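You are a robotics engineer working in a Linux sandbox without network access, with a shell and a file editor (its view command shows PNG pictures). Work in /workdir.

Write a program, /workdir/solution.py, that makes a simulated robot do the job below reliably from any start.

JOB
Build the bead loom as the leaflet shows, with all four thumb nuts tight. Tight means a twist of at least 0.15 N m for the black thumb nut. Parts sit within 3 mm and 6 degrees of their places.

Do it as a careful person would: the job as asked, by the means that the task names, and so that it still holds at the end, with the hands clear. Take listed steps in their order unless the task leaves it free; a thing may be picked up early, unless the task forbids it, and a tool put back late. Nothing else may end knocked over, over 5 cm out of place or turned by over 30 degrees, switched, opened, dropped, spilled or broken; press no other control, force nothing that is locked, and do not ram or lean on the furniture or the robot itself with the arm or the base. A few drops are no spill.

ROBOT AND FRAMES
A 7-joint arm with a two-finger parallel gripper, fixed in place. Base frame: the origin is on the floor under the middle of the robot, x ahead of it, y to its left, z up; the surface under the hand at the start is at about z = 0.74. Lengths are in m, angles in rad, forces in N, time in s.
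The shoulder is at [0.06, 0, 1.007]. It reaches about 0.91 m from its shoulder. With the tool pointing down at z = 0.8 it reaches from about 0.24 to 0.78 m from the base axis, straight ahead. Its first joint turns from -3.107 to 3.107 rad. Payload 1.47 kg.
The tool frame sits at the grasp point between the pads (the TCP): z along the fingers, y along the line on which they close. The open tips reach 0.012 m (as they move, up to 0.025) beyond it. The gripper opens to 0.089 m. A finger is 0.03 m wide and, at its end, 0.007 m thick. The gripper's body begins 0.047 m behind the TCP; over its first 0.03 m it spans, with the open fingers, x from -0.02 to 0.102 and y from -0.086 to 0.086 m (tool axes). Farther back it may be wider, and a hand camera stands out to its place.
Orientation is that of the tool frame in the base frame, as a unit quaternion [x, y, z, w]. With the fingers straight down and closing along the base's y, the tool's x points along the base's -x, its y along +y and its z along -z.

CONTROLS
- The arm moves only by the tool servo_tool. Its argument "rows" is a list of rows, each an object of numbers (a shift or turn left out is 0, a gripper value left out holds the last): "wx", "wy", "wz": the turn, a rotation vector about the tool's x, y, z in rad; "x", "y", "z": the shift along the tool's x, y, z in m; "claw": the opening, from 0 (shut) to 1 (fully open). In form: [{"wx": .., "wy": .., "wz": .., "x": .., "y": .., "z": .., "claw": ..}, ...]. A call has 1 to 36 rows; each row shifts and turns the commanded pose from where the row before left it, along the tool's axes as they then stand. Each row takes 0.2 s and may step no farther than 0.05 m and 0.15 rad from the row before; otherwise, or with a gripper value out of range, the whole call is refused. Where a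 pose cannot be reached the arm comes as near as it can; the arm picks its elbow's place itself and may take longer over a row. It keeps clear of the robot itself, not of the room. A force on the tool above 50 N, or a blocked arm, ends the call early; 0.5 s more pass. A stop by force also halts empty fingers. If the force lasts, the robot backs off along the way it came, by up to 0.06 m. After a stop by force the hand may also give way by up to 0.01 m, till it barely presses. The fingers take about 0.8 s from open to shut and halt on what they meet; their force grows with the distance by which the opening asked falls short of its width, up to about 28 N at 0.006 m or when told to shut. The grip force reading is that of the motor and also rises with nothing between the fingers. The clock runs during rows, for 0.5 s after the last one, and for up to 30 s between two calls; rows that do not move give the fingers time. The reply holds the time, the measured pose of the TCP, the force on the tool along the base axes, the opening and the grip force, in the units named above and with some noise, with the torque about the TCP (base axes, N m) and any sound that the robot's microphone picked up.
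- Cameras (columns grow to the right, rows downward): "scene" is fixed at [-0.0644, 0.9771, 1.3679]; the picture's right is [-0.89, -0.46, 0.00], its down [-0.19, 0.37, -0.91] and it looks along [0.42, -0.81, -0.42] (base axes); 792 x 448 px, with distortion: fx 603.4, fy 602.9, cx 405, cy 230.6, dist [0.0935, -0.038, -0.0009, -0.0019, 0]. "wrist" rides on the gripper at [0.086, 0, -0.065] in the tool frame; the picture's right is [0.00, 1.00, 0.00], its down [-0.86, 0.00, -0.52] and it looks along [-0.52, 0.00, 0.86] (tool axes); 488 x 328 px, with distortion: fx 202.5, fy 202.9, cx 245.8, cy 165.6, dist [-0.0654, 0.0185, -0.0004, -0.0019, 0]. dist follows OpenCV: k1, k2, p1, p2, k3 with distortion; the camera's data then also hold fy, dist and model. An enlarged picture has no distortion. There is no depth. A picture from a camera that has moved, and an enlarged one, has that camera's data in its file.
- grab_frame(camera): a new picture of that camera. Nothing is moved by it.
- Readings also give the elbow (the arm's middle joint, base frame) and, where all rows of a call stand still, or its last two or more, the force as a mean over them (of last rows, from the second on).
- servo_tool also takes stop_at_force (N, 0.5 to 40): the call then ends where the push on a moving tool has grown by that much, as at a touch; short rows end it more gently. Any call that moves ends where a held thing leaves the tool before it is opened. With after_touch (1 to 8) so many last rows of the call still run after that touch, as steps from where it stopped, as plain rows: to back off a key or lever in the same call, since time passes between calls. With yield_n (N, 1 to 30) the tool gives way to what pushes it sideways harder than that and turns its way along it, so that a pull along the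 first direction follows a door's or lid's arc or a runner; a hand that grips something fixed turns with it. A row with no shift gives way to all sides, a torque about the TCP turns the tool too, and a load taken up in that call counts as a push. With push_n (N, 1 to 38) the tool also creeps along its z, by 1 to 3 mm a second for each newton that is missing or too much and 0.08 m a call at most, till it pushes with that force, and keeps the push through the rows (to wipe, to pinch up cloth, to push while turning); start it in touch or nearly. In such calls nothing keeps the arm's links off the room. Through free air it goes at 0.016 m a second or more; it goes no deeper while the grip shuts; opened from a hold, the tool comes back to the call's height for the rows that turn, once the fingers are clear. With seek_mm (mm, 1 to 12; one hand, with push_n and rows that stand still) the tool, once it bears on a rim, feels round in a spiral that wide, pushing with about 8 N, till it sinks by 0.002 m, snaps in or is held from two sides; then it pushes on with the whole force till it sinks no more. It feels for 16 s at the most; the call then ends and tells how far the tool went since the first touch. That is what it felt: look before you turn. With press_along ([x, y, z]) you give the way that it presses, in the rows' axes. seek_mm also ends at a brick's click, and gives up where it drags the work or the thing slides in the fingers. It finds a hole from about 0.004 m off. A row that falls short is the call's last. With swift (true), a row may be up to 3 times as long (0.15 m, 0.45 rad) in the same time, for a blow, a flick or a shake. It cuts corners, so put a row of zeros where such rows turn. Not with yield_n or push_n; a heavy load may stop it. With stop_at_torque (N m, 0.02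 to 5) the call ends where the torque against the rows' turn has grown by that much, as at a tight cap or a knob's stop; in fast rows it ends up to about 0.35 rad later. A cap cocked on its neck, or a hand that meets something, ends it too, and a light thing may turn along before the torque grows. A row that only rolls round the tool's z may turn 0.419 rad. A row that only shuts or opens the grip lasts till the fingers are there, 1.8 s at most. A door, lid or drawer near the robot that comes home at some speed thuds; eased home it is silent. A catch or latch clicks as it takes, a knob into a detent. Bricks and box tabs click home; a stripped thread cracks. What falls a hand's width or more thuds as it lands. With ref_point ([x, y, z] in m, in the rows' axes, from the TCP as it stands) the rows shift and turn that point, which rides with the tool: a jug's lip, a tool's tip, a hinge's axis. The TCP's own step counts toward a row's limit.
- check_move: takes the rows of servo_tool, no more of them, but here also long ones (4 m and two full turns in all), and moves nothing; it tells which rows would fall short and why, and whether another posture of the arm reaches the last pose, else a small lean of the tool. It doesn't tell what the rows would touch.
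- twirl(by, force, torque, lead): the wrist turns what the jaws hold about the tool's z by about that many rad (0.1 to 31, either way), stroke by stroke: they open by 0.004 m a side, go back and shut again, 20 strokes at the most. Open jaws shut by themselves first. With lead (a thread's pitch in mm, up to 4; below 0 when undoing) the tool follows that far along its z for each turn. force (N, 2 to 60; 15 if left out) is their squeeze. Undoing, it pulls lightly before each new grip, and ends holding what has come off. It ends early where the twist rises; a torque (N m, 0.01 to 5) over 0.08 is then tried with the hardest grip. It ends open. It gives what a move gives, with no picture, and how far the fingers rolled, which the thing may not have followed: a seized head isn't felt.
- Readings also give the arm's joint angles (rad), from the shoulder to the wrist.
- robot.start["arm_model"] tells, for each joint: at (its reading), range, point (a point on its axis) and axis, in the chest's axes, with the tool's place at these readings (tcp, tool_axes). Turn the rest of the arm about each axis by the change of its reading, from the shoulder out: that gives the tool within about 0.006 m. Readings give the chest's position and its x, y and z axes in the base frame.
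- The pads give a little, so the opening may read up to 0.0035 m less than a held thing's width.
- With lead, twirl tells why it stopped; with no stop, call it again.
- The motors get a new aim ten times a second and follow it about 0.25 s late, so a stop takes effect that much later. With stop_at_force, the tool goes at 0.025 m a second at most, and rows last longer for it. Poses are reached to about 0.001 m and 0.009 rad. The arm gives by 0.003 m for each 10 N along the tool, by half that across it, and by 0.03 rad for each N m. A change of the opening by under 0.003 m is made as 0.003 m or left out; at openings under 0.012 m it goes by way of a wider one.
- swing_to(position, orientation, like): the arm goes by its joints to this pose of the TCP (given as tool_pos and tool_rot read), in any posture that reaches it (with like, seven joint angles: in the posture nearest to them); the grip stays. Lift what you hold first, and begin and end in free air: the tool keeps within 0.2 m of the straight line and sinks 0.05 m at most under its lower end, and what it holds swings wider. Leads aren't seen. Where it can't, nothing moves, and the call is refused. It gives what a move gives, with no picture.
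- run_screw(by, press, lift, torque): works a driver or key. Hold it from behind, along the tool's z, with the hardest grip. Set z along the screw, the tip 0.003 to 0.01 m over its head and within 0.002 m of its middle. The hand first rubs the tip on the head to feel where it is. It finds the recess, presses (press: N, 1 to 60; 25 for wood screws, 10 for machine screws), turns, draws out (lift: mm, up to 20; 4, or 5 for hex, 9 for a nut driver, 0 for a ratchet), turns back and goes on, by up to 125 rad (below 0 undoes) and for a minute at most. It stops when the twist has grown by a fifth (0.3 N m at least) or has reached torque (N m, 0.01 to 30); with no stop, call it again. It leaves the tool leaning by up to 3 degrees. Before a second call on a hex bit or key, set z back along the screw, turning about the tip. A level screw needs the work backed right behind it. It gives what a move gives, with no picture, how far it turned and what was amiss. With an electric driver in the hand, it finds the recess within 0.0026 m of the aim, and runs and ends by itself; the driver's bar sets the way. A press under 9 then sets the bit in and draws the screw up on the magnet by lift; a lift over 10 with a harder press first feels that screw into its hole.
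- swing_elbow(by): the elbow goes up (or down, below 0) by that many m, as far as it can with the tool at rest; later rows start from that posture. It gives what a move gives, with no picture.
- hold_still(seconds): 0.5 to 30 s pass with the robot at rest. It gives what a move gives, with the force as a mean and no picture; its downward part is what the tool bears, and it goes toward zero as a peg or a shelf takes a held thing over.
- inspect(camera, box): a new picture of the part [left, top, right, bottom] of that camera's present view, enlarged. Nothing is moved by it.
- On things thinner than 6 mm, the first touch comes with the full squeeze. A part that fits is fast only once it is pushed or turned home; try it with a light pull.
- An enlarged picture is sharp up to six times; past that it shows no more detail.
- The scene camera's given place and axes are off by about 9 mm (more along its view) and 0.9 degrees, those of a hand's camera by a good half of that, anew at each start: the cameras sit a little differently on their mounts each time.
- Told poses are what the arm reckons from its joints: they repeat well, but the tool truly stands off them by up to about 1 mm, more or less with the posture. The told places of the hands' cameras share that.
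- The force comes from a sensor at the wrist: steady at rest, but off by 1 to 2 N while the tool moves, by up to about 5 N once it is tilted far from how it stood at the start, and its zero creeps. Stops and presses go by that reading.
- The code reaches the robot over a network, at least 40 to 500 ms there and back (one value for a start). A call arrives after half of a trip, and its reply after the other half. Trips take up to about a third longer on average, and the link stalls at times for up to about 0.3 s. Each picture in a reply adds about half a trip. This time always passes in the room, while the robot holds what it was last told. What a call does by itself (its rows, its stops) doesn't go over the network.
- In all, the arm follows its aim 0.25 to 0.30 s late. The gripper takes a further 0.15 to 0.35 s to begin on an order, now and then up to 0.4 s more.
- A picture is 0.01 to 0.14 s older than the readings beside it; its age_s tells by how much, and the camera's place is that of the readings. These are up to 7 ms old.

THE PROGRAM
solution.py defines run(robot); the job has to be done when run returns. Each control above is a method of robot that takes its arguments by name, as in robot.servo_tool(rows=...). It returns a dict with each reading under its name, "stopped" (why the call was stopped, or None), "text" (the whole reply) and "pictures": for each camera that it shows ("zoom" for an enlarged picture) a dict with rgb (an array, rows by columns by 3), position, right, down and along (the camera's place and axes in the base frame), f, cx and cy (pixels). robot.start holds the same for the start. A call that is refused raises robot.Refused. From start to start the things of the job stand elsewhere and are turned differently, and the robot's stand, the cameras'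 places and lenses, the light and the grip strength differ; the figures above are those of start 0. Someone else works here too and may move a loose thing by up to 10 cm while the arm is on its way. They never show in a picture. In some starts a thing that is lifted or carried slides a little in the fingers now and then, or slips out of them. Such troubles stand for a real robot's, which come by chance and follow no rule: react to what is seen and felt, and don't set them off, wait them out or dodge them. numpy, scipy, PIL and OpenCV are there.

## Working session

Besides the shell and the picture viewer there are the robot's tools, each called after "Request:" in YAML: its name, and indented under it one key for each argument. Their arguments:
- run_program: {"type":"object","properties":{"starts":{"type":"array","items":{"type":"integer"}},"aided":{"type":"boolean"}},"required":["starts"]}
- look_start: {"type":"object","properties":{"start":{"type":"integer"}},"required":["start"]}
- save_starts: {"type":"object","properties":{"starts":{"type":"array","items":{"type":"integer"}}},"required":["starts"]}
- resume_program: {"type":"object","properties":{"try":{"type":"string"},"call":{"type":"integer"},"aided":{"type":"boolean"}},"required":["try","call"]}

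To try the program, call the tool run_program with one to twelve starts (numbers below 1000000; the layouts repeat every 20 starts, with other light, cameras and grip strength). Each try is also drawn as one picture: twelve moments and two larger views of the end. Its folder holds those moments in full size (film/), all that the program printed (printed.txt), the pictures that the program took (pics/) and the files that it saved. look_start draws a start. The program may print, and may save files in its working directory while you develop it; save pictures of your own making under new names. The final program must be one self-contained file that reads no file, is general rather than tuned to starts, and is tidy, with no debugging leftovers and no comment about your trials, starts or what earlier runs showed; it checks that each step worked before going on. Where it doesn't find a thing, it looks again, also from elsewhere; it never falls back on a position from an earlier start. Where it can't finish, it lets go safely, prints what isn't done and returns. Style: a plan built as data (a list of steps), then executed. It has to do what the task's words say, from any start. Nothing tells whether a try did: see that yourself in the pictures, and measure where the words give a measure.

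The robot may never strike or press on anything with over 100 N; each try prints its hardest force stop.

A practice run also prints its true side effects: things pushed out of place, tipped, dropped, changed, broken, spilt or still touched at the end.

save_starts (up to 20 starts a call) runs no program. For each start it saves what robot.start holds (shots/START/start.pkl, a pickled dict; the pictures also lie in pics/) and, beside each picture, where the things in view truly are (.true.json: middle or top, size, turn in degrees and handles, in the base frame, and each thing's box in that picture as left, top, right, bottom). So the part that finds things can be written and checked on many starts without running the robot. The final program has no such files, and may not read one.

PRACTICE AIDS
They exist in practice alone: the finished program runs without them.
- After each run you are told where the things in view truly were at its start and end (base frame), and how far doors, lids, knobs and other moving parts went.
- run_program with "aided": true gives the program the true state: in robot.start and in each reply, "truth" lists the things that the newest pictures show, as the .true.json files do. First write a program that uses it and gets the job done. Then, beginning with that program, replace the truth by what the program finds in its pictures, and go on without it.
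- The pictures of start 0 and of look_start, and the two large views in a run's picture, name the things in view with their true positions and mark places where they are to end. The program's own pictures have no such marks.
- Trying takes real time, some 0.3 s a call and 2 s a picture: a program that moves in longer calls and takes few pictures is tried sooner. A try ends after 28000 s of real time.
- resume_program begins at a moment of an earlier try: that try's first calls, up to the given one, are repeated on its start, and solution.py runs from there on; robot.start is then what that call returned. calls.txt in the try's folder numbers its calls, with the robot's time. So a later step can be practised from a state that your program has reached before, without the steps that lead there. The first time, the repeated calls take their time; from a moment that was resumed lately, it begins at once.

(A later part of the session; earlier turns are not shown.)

Request:
run_program:
  starts: [60,61,62,63,64,65,66,67,68,69,70,71]
  aided: true

```text
start 60: the program ran to its end; ended at 643 s after 328 calls; force stops 0; side effects: none; picture: runs/015_start60/film.png
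truly, at the start (base frame, m): loom bed middle [0.526, -0.124, 0.773], turned -94.0 degrees; loom post middle [0.423, 0.25, 0.767], turned -90.0 degrees; loom post middle [0.366, 0.028, 0.762], turned -35.0 degrees; warp roller middle [0.484, 0.24, 0.755], turned -180.0 degrees; red warp comb middle [0.553, 0.225, 0.776], turned 0.0 degrees; reel pin middle [0.553, 0.14, 0.774], turned -90.0 degrees; red thread reel middle [0.426, 0.136, 0.76], turned -162.0 degrees; loom post middle [0.401, -0.415, 0.767], turned 170.0 degrees; loom post middle [0.415, -0.504, 0.767], turned -178.0 degrees; warp roller middle [0.485, -0.4, 0.755], turned -180.0 degrees; red warp comb middle [0.553, -0.415, 0.776], turned 0.0 degrees; reel pin middle [0.553, -0.5, 0.774], turned -90.0 degrees; white thread reel middle [0.358, -0.263, 0.755], turned -91.0 degrees; black thumb nut middle [0.38, 0.281, 0.753], turned -104.0 degrees; black thumb nut middle [0.366, 0.168, 0.753], turned 136.0 degrees; black thumb nut middle [0.357, -0.466, 0.753], turned -163.0 degrees
truly, at the end (base frame, m): loom bed middle [0.521, -0.122, 0.773], turned -95.0 degrees; loom post middle [0.573, 0.015, 0.774], turned 85.0 degrees; loom post middle [0.494, 0.023, 0.774], turned 85.0 degrees; warp roller middle [0.534, 0.012, 0.785], turned 85.0 degrees; red warp comb middle [0.598, 0.13, 0.757], turned 1.0 degrees; reel pin middle [0.552, 0.143, 0.775], turned -89.0 degrees; red thread reel middle [0.574, -0.091, 0.773], turned 140.0 degrees; loom post middle [0.468, -0.258, 0.774], turned -95.0 degrees; loom post middle [0.548, -0.266, 0.774], turned -96.0 degrees; warp roller middle [0.51, -0.255, 0.785], turned -95.0 degrees; red warp comb middle [0.553, -0.41, 0.781], turned -1.0 degrees; reel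 pin middle [0.647, -0.198, 0.744], turned -177.0 degrees; white thread reel middle [0.384, -0.256, 0.755], turned -90.0 degrees; black thumb nut middle [0.574, 0.022, 0.811], turned -170.0 degrees; black thumb nut middle [0.468, 0.077, 0.748], turned 149.0 degrees; black thumb nut middle [0.375, -0.445, 0.753], turned 178.0 degrees
Not done: thumb nut 1, thumb nut 2, thumb nut 3, thumb nut 4, comb 1, comb 2, pin 1, pin 2, red reel, white reel

start 61: the program ran to its end; ended at 591 s after 327 calls; force stops 0; side effects: none; picture: runs/015_start61/film.png
truly, at the start (base frame, m): loom bed middle [0.42, 0.319, 0.773], turned -38.0 degrees; loom post middle [0.11, 0.576, 0.767], turned -30.0 degrees; loom post middle [0.172, 0.497, 0.767], turned 135.0 degrees; warp roller middle [0.173, 0.583, 0.755], turned -135.0 degrees; red warp comb middle [0.232, 0.621, 0.776], turned 45.0 degrees; reel pin middle [0.292, 0.561, 0.774], turned -45.0 degrees; red thread reel middle [0.243, 0.511, 0.76], turned -45.0 degrees; loom post middle [0.571, 0.071, 0.767], turned -38.0 degrees; loom post middle [0.681, -0.002, 0.767], turned -107.0 degrees; warp roller middle [0.617, 0.113, 0.755], turned -128.0 degrees; red warp comb middle [0.671, 0.157, 0.776], turned 52.0 degrees; reel pin middle [0.738, 0.105, 0.774], turned -38.0 degrees; white thread reel middle [0.694, 0.066, 0.76], turned -80.0 degrees; black thumb nut middle [0.081, 0.537, 0.753], turned -165.0 degrees; black thumb nut middle [0.131, 0.456, 0.753], turned -45.0 degrees; black thumb nut middle [0.569, -0.017, 0.753], turned -8.0 degrees
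truly, at the end (base frame, m): loom bed middle [0.42, 0.317, 0.773], turned -38.0 degrees; loom post middle [0.333, 0.435, 0.774], turned 142.0 degrees; loom post middle [0.284, 0.372, 0.774], turned 142.0 degrees; warp roller middle [0.313, 0.398, 0.785], turned 142.0 degrees; red warp comb middle [0.351, 0.545, 0.754], turned 135.0 degrees; reel pin middle [0.291, 0.565, 0.775], turned -43.0 degrees; red thread reel middle [0.425, 0.377, 0.773], turned -83.0 degrees; loom post middle [0.507, 0.2, 0.774], turned -38.0 degrees; loom post middle [0.556, 0.263, 0.774], turned -37.0 degrees; warp roller middle [0.526, 0.236, 0.785], turned -38.0 degrees; red warp comb middle [0.625, 0.259, 0.752], turned 142.0 degrees; reel pin middle [0.583, 0.275, 0.762], turned 49.0 degrees; white thread reel middle [0.639, 0.112, 0.761], turned -37.0 degrees; black thumb nut middle [0.283, 0.449, 0.748], turned 61.0 degrees; black thumb nut middle [0.279, 0.376, 0.811], turned -59.0 degrees; black thumb nut middle [0.557, 0.185, 0.753], turned 160.0 degrees
Not done: thumb nut 1, thumb nut 2, thumb nut 3, thumb nut 4, comb 1, comb 2, pin 1, pin 2, red reel, white reel

start 62: the program ran to its end; ended at 589 s after 314 calls; force stops 0; side effects: none; picture: runs/015_start62/film.png
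truly, at the start (base frame, m): loom bed middle [0.53, 0.346, 0.773], turned 149.0 degrees; loom post middle [0.236, 0.58, 0.767], turned -45.0 degrees; loom post middle [0.285, 0.53, 0.767], turned 135.0 degrees; warp roller middle [0.287, 0.616, 0.755], turned -135.0 degrees; red warp comb middle [0.346, 0.654, 0.776], turned 45.0 degrees; reel pin middle [0.406, 0.593, 0.774], turned -45.0 degrees; red thread reel middle [0.356, 0.544, 0.76], turned -45.0 degrees; loom post middle [0.645, 0.12, 0.767], turned 121.0 degrees; loom post middle [0.776, 0.039, 0.767], turned -167.0 degrees; warp roller middle [0.734, 0.168, 0.755], turned -135.0 degrees; red warp comb middle [0.793, 0.206, 0.776], turned 45.0 degrees; reel pin middle [0.853, 0.147, 0.774], turned -45.0 degrees; white thread reel middle [0.804, 0.097, 0.76], turned -45.0 degrees; black thumb nut middle [0.195, 0.539, 0.753], turned -45.0 degrees; black thumb nut middle [0.244, 0.489, 0.753], turned -45.0 degrees; black thumb nut middle [0.734, 0.007, 0.753], turned 58.0 degrees
truly, at the end (base frame, m): loom bed middle [0.533, 0.342, 0.773], turned 149.0 degrees; loom post middle [0.392, 0.379, 0.774], turned 150.0 degrees; loom post middle [0.432, 0.448, 0.774], turned 150.0 degrees; warp roller middle [0.418, 0.411, 0.785], turned 150.0 degrees; red warp comb middle [0.48, 0.389, 0.762], turned 73.0 degrees; reel pin middle [0.527, 0.461, 0.744], turned -41.0 degrees; red thread reel middle [0.406, 0.499, 0.755], turned -49.0 degrees; loom post middle [0.68, 0.155, 0.754], turned 48.0 degrees; loom post middle [0.633, 0.236, 0.774], turned -31.0 degrees; warp roller middle [0.648, 0.274, 0.776], turned -86.0 degrees; red warp comb middle [0.723, 0.217, 0.758], turned -135.0 degrees; reel pin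 middle [0.842, 0.154, 0.784], turned -22.0 degrees; white thread reel middle [0.792, 0.136, 0.76], turned -39.0 degrees; black thumb nut middle [0.385, 0.383, 0.811], turned -74.0 degrees; black thumb nut middle [0.426, 0.452, 0.811], turned -69.0 degrees; black thumb nut middle [0.64, 0.232, 0.811], turned 119.0 degrees
Not done: post 1, roller 1, thumb nut 1, thumb nut 2, thumb nut 3, thumb nut 4, comb 1, comb 2, pin 1, pin 2, red reel, white reel

start 63: the program ran to its end; ended at 694 s after 344 calls; force stops 0; side effects: none; picture: runs/015_start63/film.png
truly, at the start (base frame, m): loom bed middle [0.467, 0.462, 0.773], turned -42.0 degrees; loom post middle [0.158, 0.653, 0.767], turned -45.0 degrees; loom post middle [0.207, 0.603, 0.767], turned 135.0 degrees; warp roller middle [0.208, 0.689, 0.755], turned -135.0 degrees; red warp comb middle [0.267, 0.727, 0.776], turned 45.0 degrees; reel pin middle [0.327, 0.667, 0.774], turned -45.0 degrees; red thread reel middle [0.233, 0.547, 0.76], turned 11.0 degrees; loom post middle [0.6, 0.181, 0.767], turned 133.0 degrees; loom post middle [0.702, 0.128, 0.767], turned -150.0 degrees; warp roller middle [0.654, 0.231, 0.755], turned -123.0 degrees; red warp comb middle [0.704, 0.28, 0.776], turned 57.0 degrees; reel pin middle [0.775, 0.234, 0.774], turned -33.0 degrees; white thread reel middle [0.737, 0.175, 0.76], turned -33.0 degrees; black thumb nut middle [0.117, 0.612, 0.753], turned -45.0 degrees; black thumb nut middle [0.166, 0.562, 0.753], turned -45.0 degrees; black thumb nut middle [0.512, 0.204, 0.748], turned -73.0 degrees
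truly, at the end (base frame, m): loom bed middle [0.469, 0.457, 0.773], turned -43.0 degrees; loom post middle [0.392, 0.582, 0.774], turned 138.0 degrees; loom post middle [0.338, 0.524, 0.774], turned 136.0 degrees; warp roller middle [0.371, 0.549, 0.785], turned 137.0 degrees; red warp comb middle [0.263, 0.622, 0.749], turned 124.0 degrees; reel pin middle [0.344, 0.653, 0.784], turned -72.0 degrees; red thread reel middle [0.232, 0.668, 0.763], turned 30.0 degrees; loom post middle [0.545, 0.332, 0.774], turned -42.0 degrees; loom post middle [0.599, 0.39, 0.774], turned -43.0 degrees; warp roller middle [0.568, 0.367, 0.785], turned -43.0 degrees; red warp comb middle [0.679, 0.302, 0.786], turned 70.0 degrees; reel pin middle [0.755, 0.264, 0.784], turned -32.0 degrees; white thread reel middle [0.642, 0.36, 0.755], turned -19.0 degrees; black thumb nut middle [0.387, 0.587, 0.811], turned -73.0 degrees; black thumb nut middle [0.333, 0.529, 0.811], turned -57.0 degrees; black thumb nut middle [0.55, 0.327, 0.811], turned -74.0 degrees
Not done: thumb nut 1, thumb nut 2, thumb nut 3, thumb nut 4, comb 1, comb 2, pin 1, pin 2, red reel, white reel

start 64: the program ran to its end; ended at 542 s after 289 calls; force stops 0; side effects: none; picture: runs/015_start64/film.png
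truly, at the start (base frame, m): loom bed middle [0.339, 0.351, 0.773], turned -94.0 degrees; loom post middle [0.077, 0.589, 0.767], turned -44.0 degrees; loom post middle [0.166, 0.642, 0.767], turned -27.0 degrees; warp roller middle [0.127, 0.626, 0.755], turned -134.0 degrees; red warp comb middle [0.185, 0.665, 0.776], turned 46.0 degrees; reel pin middle [0.247, 0.606, 0.774], turned -44.0 degrees; red thread reel middle [0.173, 0.514, 0.76], turned 133.0 degrees; loom post middle [0.547, 0.095, 0.767], turned -161.0 degrees; loom post middle [0.452, 0.118, 0.762], turned 64.0 degrees; warp roller middle [0.59, 0.158, 0.755], turned -131.0 degrees; red warp comb middle [0.647, 0.2, 0.776], turned 49.0 degrees; reel pin middle [0.711, 0.145, 0.774], turned -41.0 degrees; white thread reel middle [0.497, 0.057, 0.76], turned 178.0 degrees; black thumb nut middle [0.024, 0.56, 0.753], turned -65.0 degrees; black thumb nut middle [0.097, 0.495, 0.753], turned 71.0 degrees; black thumb nut middle [0.634, 0.027, 0.753], turned -84.0 degrees
truly, at the end (base frame, m): loom bed middle [0.339, 0.351, 0.773], turned -94.0 degrees; loom post middle [0.389, 0.488, 0.774], turned 86.0 degrees; loom post middle [0.309, 0.494, 0.774], turned 86.0 degrees; warp roller middle [0.349, 0.485, 0.785], turned -94.0 degrees; red warp comb middle [0.197, 0.656, 0.786], turned 38.0 degrees; reel pin middle [0.387, 0.566, 0.744], turned -134.0 degrees; red thread reel middle [0.197, 0.433, 0.754], turned 20.0 degrees; loom post middle [0.367, 0.208, 0.774], turned -95.0 degrees; loom post middle [0.288, 0.214, 0.774], turned -94.0 degrees; warp roller middle [0.329, 0.218, 0.785], turned -95.0 degrees; red warp comb middle [0.644, 0.197, 0.776], turned 49.0 degrees; reel pin middle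 [0.711, 0.145, 0.774], turned -41.0 degrees; white thread reel middle [0.497, 0.057, 0.76], turned 178.0 degrees; black thumb nut middle [0.088, 0.565, 0.753], turned -81.0 degrees; black thumb nut middle [0.252, 0.491, 0.748], turned 67.0 degrees; black thumb nut middle [0.546, 0.119, 0.753], turned -68.0 degrees
Not done: post 1, thumb nut 1, thumb nut 2, thumb nut 3, thumb nut 4, comb 1, comb 2, pin 1, pin 2, red reel, white reel

start 65: the program ran to its end; ended at 599 s after 323 calls; force stops 0; side effects: none; picture: runs/015_start65/film.png
truly, at the start (base frame, m): loom bed middle [0.548, 0.283, 0.773], turned -58.0 degrees; loom post middle [0.43, 0.47, 0.762], turned 71.0 degrees; loom post middle [0.278, 0.462, 0.767], turned 135.0 degrees; warp roller middle [0.279, 0.548, 0.755], turned -135.0 degrees; red warp comb middle [0.338, 0.585, 0.776], turned 45.0 degrees; reel pin middle [0.398, 0.525, 0.774], turned -45.0 degrees; red thread reel middle [0.286, 0.395, 0.76], turned 127.0 degrees; loom post middle [0.648, 0.049, 0.767], turned 42.0 degrees; loom post middle [0.732, -0.016, 0.767], turned 141.0 degrees; warp roller middle [0.724, 0.07, 0.755], turned -129.0 degrees; red warp comb middle [0.778, 0.114, 0.776], turned 51.0 degrees; reel pin middle [0.845, 0.061, 0.774], turned -39.0 degrees; white thread reel middle [0.801, 0.006, 0.76], turned -39.0 degrees; black thumb nut middle [0.223, 0.487, 0.753], turned 0.0 degrees; black thumb nut middle [0.237, 0.421, 0.753], turned -45.0 degrees; black thumb nut middle [0.641, -0.017, 0.753], turned -39.0 degrees
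truly, at the end (base frame, m): loom bed middle [0.547, 0.282, 0.773], turned -59.0 degrees; loom post middle [0.441, 0.383, 0.774], turned 120.0 degrees; loom post middle [0.51, 0.423, 0.774], turned 121.0 degrees; warp roller middle [0.48, 0.397, 0.785], turned 120.0 degrees; red warp comb middle [0.335, 0.583, 0.776], turned 45.0 degrees; reel pin middle [0.498, 0.498, 0.744], turned -113.0 degrees; red thread reel middle [0.266, 0.454, 0.76], turned 131.0 degrees; loom post middle [0.585, 0.14, 0.774], turned -60.0 degrees; loom post middle [0.654, 0.181, 0.774], turned -60.0 degrees; warp roller middle [0.617, 0.167, 0.785], turned -60.0 degrees; red warp comb middle [0.72, 0.083, 0.754], turned -38.0 degrees; reel pin middle [0.72, 0.277, 0.744], turned 34.0 degrees; white thread reel middle [0.787, 0.042, 0.76], turned -29.0 degrees; black thumb nut middle [0.431, 0.461, 0.748], turned -165.0 degrees; black thumb nut middle [0.33, 0.449, 0.753], turned 60.0 degrees; black thumb nut middle [0.634, 0.017, 0.753], turned -32.0 degrees
Not done: thumb nut 1, thumb nut 2, thumb nut 3, thumb nut 4, comb 1, comb 2, pin 1, pin 2, red reel, white reel

start 66: the program ran to its end; ended at 628 s after 342 calls; force stops 0; side effects: none; picture: runs/015_start66/film.png
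truly, at the start (base frame, m): loom bed middle [0.385, 0.304, 0.773], turned 96.0 degrees; loom post middle [0.12, 0.55, 0.767], turned -48.0 degrees; loom post middle [0.167, 0.498, 0.767], turned 132.0 degrees; warp roller middle [0.173, 0.583, 0.755], turned -138.0 degrees; red warp comb middle [0.234, 0.618, 0.776], turned 42.0 degrees; reel pin middle [0.291, 0.554, 0.774], turned -48.0 degrees; red thread reel middle [0.238, 0.508, 0.76], turned -48.0 degrees; loom post middle [0.562, 0.098, 0.767], turned 134.0 degrees; loom post middle [0.612, 0.039, 0.767], turned 122.0 degrees; warp roller middle [0.632, 0.122, 0.755], turned -148.0 degrees; red warp comb middle [0.699, 0.146, 0.776], turned 32.0 degrees; reel pin middle [0.744, 0.074, 0.774], turned -58.0 degrees; white thread reel middle [0.664, 0.039, 0.76], turned -40.0 degrees; black thumb nut middle [0.077, 0.512, 0.753], turned -48.0 degrees; black thumb nut middle [0.124, 0.459, 0.753], turned -48.0 degrees; black thumb nut middle [0.535, 0.041, 0.753], turned 13.0 degrees
truly, at the end (base frame, m): loom bed middle [0.385, 0.302, 0.773], turned 96.0 degrees; loom post middle [0.33, 0.438, 0.774], turned 96.0 degrees; loom post middle [0.409, 0.447, 0.774], turned 97.0 degrees; warp roller middle [0.371, 0.436, 0.785], turned 96.0 degrees; red warp comb middle [0.377, 0.371, 0.762], turned -82.0 degrees; reel pin middle [0.291, 0.536, 0.761], turned -140.0 degrees; red thread reel middle [0.238, 0.42, 0.754], turned 11.0 degrees; loom post middle [0.439, 0.167, 0.774], turned -84.0 degrees; loom post middle [0.36, 0.158, 0.774], turned -84.0 degrees; warp roller middle [0.4, 0.17, 0.785], turned -83.0 degrees; red warp comb middle [0.648, 0.137, 0.752], turned 32.0 degrees; reel pin middle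 [0.378, 0.328, 0.785], turned 13.0 degrees; white thread reel middle [0.654, 0.062, 0.76], turned -22.0 degrees; black thumb nut middle [0.329, 0.445, 0.811], turned -24.0 degrees; black thumb nut middle [0.408, 0.454, 0.811], turned -22.0 degrees; black thumb nut middle [0.441, 0.159, 0.811], turned 18.0 degrees
Not done: thumb nut 1, thumb nut 2, thumb nut 3, thumb nut 4, comb 1, comb 2, pin 1, pin 2, red reel, white reel

start 67: the program ran to its end; ended at 654 s after 329 calls; force stops 0; side effects: none; picture: runs/015_start67/film.png
truly, at the start (base frame, m): loom bed middle [0.475, 0.21, 0.773], turned -145.0 degrees; loom post middle [0.215, 0.462, 0.767], turned 56.0 degrees; loom post middle [0.243, 0.426, 0.767], turned 135.0 degrees; warp roller middle [0.244, 0.512, 0.755], turned -135.0 degrees; red warp comb middle [0.303, 0.55, 0.776], turned 45.0 degrees; reel pin middle [0.363, 0.49, 0.774], turned -45.0 degrees; red thread reel middle [0.387, 0.41, 0.755], turned 133.0 degrees; loom post middle [0.569, 0.054, 0.762], turned -138.0 degrees; loom post middle [0.768, -0.02, 0.767], turned -124.0 degrees; warp roller middle [0.689, 0.037, 0.755], turned -136.0 degrees; red warp comb middle [0.748, 0.075, 0.776], turned 44.0 degrees; reel pin middle [0.808, 0.014, 0.774], turned -46.0 degrees; white thread reel middle [0.694, -0.116, 0.76], turned 33.0 degrees; black thumb nut middle [0.16, 0.472, 0.753], turned -47.0 degrees; black thumb nut middle [0.202, 0.385, 0.753], turned -45.0 degrees; black thumb nut middle [0.596, -0.039, 0.753], turned -46.0 degrees
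truly, at the end (base frame, m): loom bed middle [0.475, 0.21, 0.773], turned -145.0 degrees; loom post middle [0.339, 0.296, 0.757], turned -63.0 degrees; loom post middle [0.337, 0.161, 0.774], turned -145.0 degrees; warp roller middle [0.213, 0.418, 0.756], turned 61.0 degrees; red warp comb middle [0.408, 0.216, 0.787], turned -112.0 degrees; reel pin middle [0.363, 0.278, 0.744], turned 12.0 degrees; red thread reel middle [0.431, 0.436, 0.754], turned -79.0 degrees; loom post middle [0.55, 0.02, 0.757], turned 118.0 degrees; loom post middle [0.595, 0.223, 0.775], turned 12.0 degrees; warp roller middle [0.623, 0.009, 0.756], turned -6.0 degrees; red warp comb middle [0.656, 0.187, 0.769], turned 40.0 degrees; reel pin middle [0.792, 0.032, 0.784], turned -47.0 degrees; white thread reel middle [0.577, 0.098, 0.754], turned 108.0 degrees; black thumb nut middle [0.16, 0.472, 0.753], turned -47.0 degrees; black thumb nut middle [0.199, 0.382, 0.753], turned -48.0 degrees; black thumb nut middle [0.618, 0.14, 0.748], turned -73.0 degrees
Not done: post 1, post 2, post 3, post 4, roller 1, roller 2, thumb nut 1, thumb nut 2, thumb nut 3, thumb nut 4, comb 1, comb 2, pin 1, pin 2, red reel, white reel

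start 68: the program ran to its end; ended at 656 s after 340 calls; force stops 0; side effects: none; picture: runs/015_start68/film.png
truly, at the start (base frame, m): loom bed middle [0.498, 0.255, 0.773], turned -118.0 degrees; loom post middle [0.182, 0.541, 0.767], turned -84.0 degrees; loom post middle [0.233, 0.513, 0.767], turned 132.0 degrees; warp roller middle [0.238, 0.599, 0.755], turned -138.0 degrees; red warp comb middle [0.298, 0.634, 0.776], turned 42.0 degrees; reel pin middle [0.356, 0.572, 0.774], turned -48.0 degrees; red thread reel middle [0.363, 0.374, 0.755], turned 143.0 degrees; loom post middle [0.671, 0.213, 0.762], turned -131.0 degrees; loom post middle [0.605, 0.027, 0.767], turned -59.0 degrees; warp roller middle [0.693, 0.108, 0.755], turned -137.0 degrees; red warp comb middle [0.753, 0.144, 0.776], turned 43.0 degrees; reel pin middle [0.811, 0.082, 0.774], turned -47.0 degrees; white thread reel middle [0.789, 0.045, 0.76], turned -134.0 degrees; black thumb nut middle [0.419, 0.504, 0.748], turned -168.0 degrees; black thumb nut middle [0.19, 0.474, 0.753], turned -48.0 degrees; black thumb nut middle [0.699, -0.053, 0.753], turned 55.0 degrees
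truly, at the end (base frame, m): loom bed middle [0.498, 0.255, 0.773], turned -118.0 degrees; loom post middle [0.468, 0.111, 0.774], turned -118.0 degrees; loom post middle [0.397, 0.149, 0.774], turned -117.0 degrees; warp roller middle [0.437, 0.136, 0.785], turned 63.0 degrees; red warp comb middle [0.461, 0.505, 0.744], turned -2.0 degrees; reel pin middle [0.43, 0.496, 0.752], turned 46.0 degrees; red thread reel middle [0.397, 0.359, 0.755], turned 157.0 degrees; loom post middle [0.528, 0.399, 0.774], turned 62.0 degrees; loom post middle [0.6, 0.361, 0.774], turned 62.0 degrees; warp roller middle [0.561, 0.374, 0.785], turned -118.0 degrees; red warp comb middle [0.743, 0.159, 0.786], turned 44.0 degrees; reel pin middle [0.794, 0.143, 0.759], turned -47.0 degrees; white thread reel middle [0.666, 0.201, 0.754], turned -14.0 degrees; black thumb nut middle [0.403, 0.532, 0.748], turned -152.0 degrees; black thumb nut middle [0.315, 0.388, 0.748], turned -73.0 degrees; black thumb nut middle [0.642, 0.01, 0.769], turned 89.0 degrees
Not done: thumb nut 1, thumb nut 2, thumb nut 3, thumb nut 4, comb 1, comb 2, pin 1, pin 2, red reel, white reel

start 69: the program ran to its end; ended at 535 s after 260 calls; force stops 0; side effects: none; picture: runs/015_start69/film.png
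truly, at the start (base frame, m): loom bed middle [0.452, 0.39, 0.773], turned -45.0 degrees; loom post middle [0.172, 0.639, 0.767], turned -139.0 degrees; loom post middle [0.243, 0.568, 0.767], turned 135.0 degrees; warp roller middle [0.244, 0.654, 0.755], turned -135.0 degrees; red warp comb middle [0.303, 0.692, 0.776], turned 45.0 degrees; reel pin middle [0.363, 0.631, 0.774], turned -45.0 degrees; red thread reel middle [0.299, 0.576, 0.76], turned 148.0 degrees; loom post middle [0.574, 0.202, 0.762], turned 167.0 degrees; loom post middle [0.692, 0.018, 0.767], turned 163.0 degrees; warp roller middle [0.704, 0.176, 0.755], turned -136.0 degrees; red warp comb middle [0.764, 0.212, 0.776], turned 44.0 degrees; reel pin middle [0.823, 0.151, 0.774], turned -46.0 degrees; white thread reel middle [0.744, 0.058, 0.76], turned -78.0 degrees; black thumb nut middle [0.152, 0.576, 0.753], turned -45.0 degrees; black thumb nut middle [0.237, 0.486, 0.753], turned 128.0 degrees; black thumb nut middle [0.491, 0.194, 0.748], turned 5.0 degrees
truly, at the end (base frame, m): loom bed middle [0.452, 0.39, 0.773], turned -45.0 degrees; loom post middle [0.168, 0.639, 0.767], turned -137.0 degrees; loom post middle [0.324, 0.461, 0.774], turned 135.0 degrees; warp roller middle [0.201, 0.619, 0.756], turned 1.0 degrees; red warp comb middle [0.304, 0.692, 0.776], turned 45.0 degrees; reel pin middle [0.364, 0.632, 0.774], turned -45.0 degrees; red thread reel middle [0.323, 0.563, 0.76], turned 143.0 degrees; loom post middle [0.524, 0.263, 0.774], turned -45.0 degrees; loom post middle [0.58, 0.319, 0.774], turned -45.0 degrees; warp roller middle [0.688, 0.302, 0.753], turned -117.0 degrees; red warp comb middle [0.734, 0.333, 0.751], turned -110.0 degrees; reel pin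 middle [0.823, 0.151, 0.774], turned -47.0 degrees; white thread reel middle [0.682, 0.111, 0.76], turned -83.0 degrees; black thumb nut middle [0.163, 0.577, 0.753], turned -29.0 degrees; black thumb nut middle [0.253, 0.486, 0.757], turned 106.0 degrees; black thumb nut middle [0.5, 0.203, 0.753], turned -25.0 degrees
Not done: post 2, roller 1, roller 2, thumb nut 1, thumb nut 2, thumb nut 3, thumb nut 4, comb 1, comb 2, pin 1, pin 2, red reel, white reel

start 70: the program ran to its end; ended at 587 s after 321 calls; force stops 0; side effects: none; picture: runs/015_start70/film.png
truly, at the start (base frame, m): loom bed middle [0.504, -0.107, 0.773], turned 96.0 degrees; loom post middle [0.429, 0.259, 0.767], turned 92.0 degrees; loom post middle [0.418, 0.17, 0.767], turned 91.0 degrees; warp roller middle [0.478, 0.231, 0.755], turned -179.0 degrees; red warp comb middle [0.547, 0.217, 0.776], turned 1.0 degrees; reel pin middle [0.548, 0.132, 0.774], turned -89.0 degrees; red thread reel middle [0.484, 0.109, 0.76], turned 120.0 degrees; loom post middle [0.425, -0.399, 0.767], turned -97.0 degrees; loom post middle [0.364, -0.282, 0.762], turned -23.0 degrees; warp roller middle [0.484, -0.417, 0.755], turned 173.0 degrees; red warp comb middle [0.551, -0.44, 0.776], turned -7.0 degrees; reel pin middle [0.54, -0.524, 0.774], turned -97.0 degrees; white thread reel middle [0.42, -0.461, 0.76], turned -5.0 degrees; black thumb nut middle [0.38, 0.266, 0.753], turned 133.0 degrees; black thumb nut middle [0.375, 0.19, 0.753], turned 164.0 degrees; black thumb nut middle [0.354, -0.361, 0.753], turned -65.0 degrees
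truly, at the end (base frame, m): loom bed middle [0.504, -0.107, 0.773], turned 96.0 degrees; loom post middle [0.4, 0.218, 0.754], turned 51.0 degrees; loom post middle [0.452, 0.146, 0.767], turned 92.0 degrees; warp roller middle [0.44, 0.223, 0.756], turned 36.0 degrees; red warp comb middle [0.496, -0.013, 0.782], turned -84.0 degrees; reel pin middle [0.548, 0.079, 0.759], turned -47.0 degrees; red thread reel middle [0.494, 0.035, 0.773], turned 94.0 degrees; loom post middle [0.387, -0.218, 0.749], turned -93.0 degrees; loom post middle [0.301, -0.276, 0.749], turned -88.0 degrees; warp roller middle [0.491, -0.384, 0.757], turned 71.0 degrees; red warp comb middle [0.545, -0.388, 0.767], turned 26.0 degrees; reel pin middle [0.587, -0.484, 0.756], turned -89.0 degrees; white thread reel middle [0.507, -0.301, 0.754], turned 7.0 degrees; black thumb nut middle [0.38, 0.266, 0.753], turned 133.0 degrees; black thumb nut middle [0.374, 0.19, 0.753], turned 164.0 degrees; black thumb nut middle [0.407, -0.382, 0.753], turned -64.0 degrees
Not done: post 1, post 2, post 3, post 4, roller 1, roller 2, thumb nut 1, thumb nut 2, thumb nut 3, thumb nut 4, comb 1, comb 2, pin 1, pin 2, red reel, white reel

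start 71: the program ran to its end; ended at 44 s after 24 calls; force stops 0; side effects: none; picture: runs/015_start71/film.png
truly, at the start (base frame, m): loom bed middle [0.494, -0.113, 0.773], turned -91.0 degrees; loom post middle [0.363, 0.159, 0.767], turned 177.0 degrees; loom post middle [0.526, 0.203, 0.767], turned 94.0 degrees; warp roller middle [0.486, 0.256, 0.755], turned 178.0 degrees; red warp comb middle [0.554, 0.239, 0.776], turned -2.0 degrees; reel pin middle [0.551, 0.154, 0.774], turned -92.0 degrees; red thread reel middle [0.376, -0.002, 0.755], turned -44.0 degrees; loom post middle [0.39, -0.417, 0.767], turned 124.0 degrees; loom post middle [0.349, -0.266, 0.762], turned 169.0 degrees; warp roller middle [0.485, -0.415, 0.755], turned -175.0 degrees; red warp comb middle [0.555, -0.424, 0.776], turned 5.0 degrees; reel pin middle [0.562, -0.509, 0.774], turned -85.0 degrees; white thread reel middle [0.438, -0.507, 0.76], turned 85.0 degrees; black thumb nut middle [0.367, 0.27, 0.753], turned -92.0 degrees; black thumb nut middle [0.365, 0.2, 0.753], turned -92.0 degrees; black thumb nut middle [0.343, -0.317, 0.748], turned -148.0 degrees
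truly, at the end (base frame, m): loom bed middle [0.494, -0.113, 0.773], turned -91.0 degrees; loom post middle [0.363, 0.159, 0.767], turned 177.0 degrees; loom post middle [0.526, 0.203, 0.767], turned 94.0 degrees; warp roller middle [0.486, 0.256, 0.755], turned 178.0 degrees; red warp comb middle [0.554, 0.239, 0.776], turned -2.0 degrees; reel pin middle [0.551, 0.154, 0.774], turned -92.0 degrees; red thread reel middle [0.376, -0.002, 0.755], turned -44.0 degrees; loom post middle [0.39, -0.417, 0.767], turned 124.0 degrees; loom post middle [0.349, -0.266, 0.762], turned 169.0 degrees; warp roller middle [0.485, -0.415, 0.755], turned -175.0 degrees; red warp comb middle [0.555, -0.424, 0.776], turned 5.0 degrees; reel pin middle [0.562, -0.509, 0.774], turned -85.0 degrees; white thread reel middle [0.438, -0.507, 0.76], turned 85.0 degrees; black thumb nut middle [0.367, 0.27, 0.753], turned -92.0 degrees; black thumb nut middle [0.365, 0.2, 0.753], turned -92.0 degrees; black thumb nut middle [0.343, -0.317, 0.748], turned -148.0 degrees
Stopped: it found no way there; nothing moved
Not done: post 1, post 2, post 3, post 4, roller 1, roller 2, thumb nut 1, thumb nut 2, thumb nut 3, thumb nut 4, comb 1, comb 2, pin 1, pin 2, red reel, white reel
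```

```bash
cd /workdir; ls; wc -l src/*; cat build.sh; cat src/a_geometry.py src/b_shapes.py
```

```text
build.sh
dev
pics
runs
shots
solution.py
src
start0
   70 src/a_geometry.py
  150 src/b_shapes.py
  150 src/b_things.py
  168 src/b_vision.py
  143 src/c_arm.py
  177 src/d_plan.py
  265 src/e_scene.py
  160 src/f_work.py
  293 src/g_job.py
 1576 total
#!/bin/bash
# build.sh [dev|final] [extra files]
cd /workdir
SRC="src/a_geometry.py src/b_shapes.py src/b_vision.py src/b_things.py src/c_arm.py src/d_plan.py src/e_scene.py src/f_work.py src/g_job.py"
if [ "$1" = final ]; then cat $SRC | grep -v '#dev$' > solution.py; else shift; cat $SRC dev/hooks.py "$@" > solution.py; fi
python -c "compile(open('/workdir/solution.py').read(),'s','exec')" && wc -l solution.py
"""Builds the bead loom: posts, rollers, thumb nuts, combs, pins and reels, as the leaflet orders them."""
import contextlib
import itertools
from dataclasses import dataclass, field
from functools import cache, cached_property

import cv2
import numpy as np
from scipy.spatial.transform import Rotation

MM = 1e-3
X, Y, Z = np.eye(3)


# ---------------------------------------------------------------- poses (4 x 4 matrices)

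def pose(at=(0, 0, 0), turn=(0, 0, 0)):
    """A pose from a position and a rotation vector or matrix."""
    T = np.eye(4)
    T[:3, :3] = turn if np.ndim(turn) == 2 else cv2.Rodrigues(np.asarray(turn, float))[0]
    T[:3, 3] = at
    return T


def flat(x, y, z, yaw=0.0):
    return pose((x, y, z), (0, 0, yaw))


def inv(T):
    return pose(-T[:3, :3].T @ T[:3, 3], T[:3, :3].T)


def apply(T, points):
    return np.asarray(points) @ T[:3, :3].T + T[:3, 3]


def shifted(T, by):
    return pose(T[:3, 3] + by, T[:3, :3])


def rotvec(T):
    return Rotation.from_matrix(T[:3, :3]).as_rotvec()


def yaw_of(T):
    return np.arctan2(T[1, 0], T[0, 0])


def wrap(angle):
    return (angle + np.pi) % (2 * np.pi) - np.pi


def unit(v):
    return v / (np.linalg.norm(v, axis=-1, keepdims=True) + 1e-12)


def norm(v):
    return float(np.linalg.norm(v))


def turn_between(a, b):
    """The shortest rotation vector that takes direction a to direction b."""
    axis = np.cross(a, b)
    return unit(axis) * np.arctan2(norm(axis), np.dot(a, b))


def grid(radius, step):
    """Level offsets on a square grid, the nearest first."""
    steps = np.arange(-round(radius / step), round(radius / step) + 1) * step
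    return np.array(sorted(((x, y, 0) for x in steps for y in steps), key=lambda offset: np.hypot(*offset[:2])))


# ---------------------------------------------------------------- shapes

def spaced(low, high, spacing):
    count = max(2, round((high - low) / spacing))
    return low + (np.arange(count) + 0.5) * (high - low) / count


def circle(radius, spacing):
    """Evenly spread directions round the z axis."""
    angles = spaced(0, 2 * np.pi, min(spacing / radius, 0.5))
    return np.c_[np.cos(angles), np.sin(angles), 0 * angles]


class Shape:
    """A union of solids in a thing's own frame, with its edges and skin. Given in mm, kept in m.

    blocks: (x0, x1, y0, y1, z0, z1); rods: (x, y, z0, z1, radius);
    fuzz: blocks that show no clear edges; holes: (x, y, z, radius) and slots: (x0, x1, y0, y1, z),
    which are mouths in level faces.
    """

    def __init__(self, blocks=(), rods=(), fuzz=(), holes=(), slots=(), spacing=2.5):
        self.blocks = np.reshape([*blocks, *fuzz], (-1, 3, 2)) * MM
        self.sharp = self.blocks[:len(blocks)]
        self.rods = np.reshape(rods, (-1, 5)) * MM
        self.holes = np.reshape(holes, (-1, 4)) * MM
        self.slots = np.reshape(slots, (-1, 5)) * MM
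        self.spacing = spacing * MM

    def gap(self, points):
        """The signed distance of each point from the shape."""
        low, high = self.blocks[..., 0], self.blocks[..., 1]
        beyond = np.maximum(low - points[:, None], points[:, None] - high)
        x, y, z0, z1, radius = self.rods.T
        aside = np.hypot(points[:, :1] - x, points[:, 1:2] - y) - radius
        past = np.stack([aside, np.maximum(z0 - points[:, 2:], points[:, 2:] - z1)], -1)
        gaps = [np.linalg.norm(np.maximum(d, 0), axis=-1) + np.minimum(d.max(-1), 0) for d in (beyond, past)]
        return np.hstack(gaps).min(1)

    def hides(self, points, eye, margin=-0.15 * MM):
        """Which points have this shape, grown by margin, between them and the eye."""
        rays = eye - points
        rays[abs(rays) < 1e-9] = 1e-9
        hidden = np.zeros(len(points), bool)
        for low, high in self.blocks.transpose(0, 2, 1):
            a, b = (low - margin - points) / rays, (high + margin - points) / rays
            hidden |= np.minimum(np.maximum(a, b).min(1), 1) > np.maximum(np.minimum(a, b).max(1), 0)
        for x, y, z0, z1, radius in self.rods:
            offsets = points[:, :2] - (x, y)
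            square, along = (rays[:, :2] ** 2).sum(1), (offsets * rays[:, :2]).sum(1)
            chord = np.sqrt(np.maximum(along ** 2 - square * ((offsets ** 2).sum(1) - (radius + margin) ** 2), 0))
            a, b = (z0 - margin - points[:, 2]) / rays[:, 2], (z1 + margin - points[:, 2]) / rays[:, 2]
            enter = np.maximum((-along - chord) / square, np.minimum(a, b))
            leave = np.minimum((-along + chord) / square, np.maximum(a, b))
            hidden |= np.minimum(leave, 1) > np.maximum(enter, 0)
        return hidden

    def box_edges(self, box, axes):
        for axis in axes:
            others = [i for i in range(3) if i != axis]
            for corner in set(itertools.product(*box[others])):
                steps = spaced(*box[axis], self.spacing)
                points = np.zeros((len(steps), 3))
                points[:, axis], points[:, others] = steps, corner
                yield points, *(np.tile(np.eye(3)[i], (len(steps), 1)) for i in (axis, *others))

    def ring_edge(self, x, y, z, radius):
        out = circle(radius, self.spacing)
        return (x, y, z) + radius * out, np.cross(Z, out), out, np.tile(Z, (len(out), 1))

    @cached_property
    def edges(self):
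        """Points on the outer creases and on the mouths, with their tangents."""
        creases = [edge for box in self.sharp for edge in self.box_edges(box, range(3))]
        creases += [self.ring_edge(x, y, z, radius) for x, y, *ends, radius in self.rods for z in ends]
        points, tangents, a, b = map(np.vstack, zip(*creases))
        filled = sum(self.gap(points + 0.1 * MM * (i * a + j * b)) < 0 for i in (-1, 1) for j in (-1, 1))
        mouths = [self.ring_edge(*hole) for hole in self.holes]
        for *outline, z in self.slots:
            mouths += self.box_edges(np.reshape([*outline, z, z], (3, 2)), range(2))
        return (np.vstack([points[filled == 1], *(mouth[0] for mouth in mouths)]),
                np.vstack([tangents[filled == 1], *(mouth[1] for mouth in mouths)]))

    def outline(self, eye):
        """The edges and the rods' flanks that are seen from the eye."""
        points, tangents = [self.edges[0]], [self.edges[1]]
        for x, y, z0, z1, radius in self.rods:
            bearing = np.arctan2(eye[1] - y, eye[0] - x)
            half = np.arccos(min(1, radius / np.hypot(eye[0] - x, eye[1] - y)))
            heights = spaced(z0, z1, min(self.spacing, 2.5 * MM))[:, None]
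            for angle in (bearing - half, bearing + half):
                points.append((x + radius * np.cos(angle), y + radius * np.sin(angle), 0) + heights * Z)
                tangents.append(np.tile(Z, (len(heights), 1)))
        points, tangents = np.vstack(points), np.vstack(tangents)
        seen = ~self.hides(points, eye)
        return points[seen], tangents[seen]

    @cached_property
    def skin(self):
        """Points spread over the surface."""
        faces = []
        for box in self.blocks:
            steps = [np.linspace(*ends, len(spaced(*ends, 1.5 * self.spacing)) + 1) for ends in box]
            faces.append(np.stack(np.meshgrid(*steps), -1).reshape(-1, 3))
        for x, y, z0, z1, radius in self.rods:
            for r in np.arange(radius, 0, -1.5 * self.spacing):
                for z in np.linspace(z0, z1, len(spaced(z0, z1, 1.5 * self.spacing)) + 1):
                    faces.append((x, y, z) + r * circle(r, 1.5 * self.spacing))
        points = np.vstack(faces)
        return points[self.gap(points) > -1e-6]

    @cached_property
    def corners(self):
        return np.array([corner for box in self.blocks for corner in itertools.product(*box)])

    @cached_property
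    def middle(self):
        return (self.skin.min(0) + self.skin.max(0)) / 2

    @cached_property
    def radius(self):
        return np.linalg.norm(self.skin - self.middle, axis=1).max()

    @cached_property
    def core(self):
        """A few points inside the first solid."""
        x, y, z0, z1, radius = self.rods[0] if len(self.rods) else np.zeros(5)
        box = self.blocks[0] if len(self.blocks) else [(x - radius, x + radius), (y - radius, y + radius), (z0, z1)]
        return np.array(list(itertools.product(*(np.linspace(*ends, 5)[1:-1] for ends in box))))


def tip_reach(opening):
    """How far the fingertips stand beyond the TCP."""
    return np.sqrt(0.055 ** 2 - (opening / 2 - 0.009) ** 2) - 0.030


PALM = [(-45, 45, -60, 60, -300, -77), (-72, -45, -20, 20, -130, -85)]
CAMERA_HOUSING = [(45, 106, -18, 18, -120, -45)]


@cache
def hand_shape(opening, camera=True):
    """The fingers, their links, the palm and the camera's housing, in the tool's frame."""
    y, tip = opening / 2 / MM, tip_reach(opening) / MM
    finger = [(15, y, y + 7, tip - 42, tip), (9, y + 7, y + 14, tip - 42, tip - 9),
              (16, y, y + 26, tip - 50, tip - 33), (20, 0, y + 42, -80, tip - 48)]
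    return Shape(blocks=[(-x, x, *sorted((side * y0, side * y1)), z0, z1)
                         for x, y0, y1, z0, z1 in finger for side in (-1, 1)] + PALM + CAMERA_HOUSING * camera)
```

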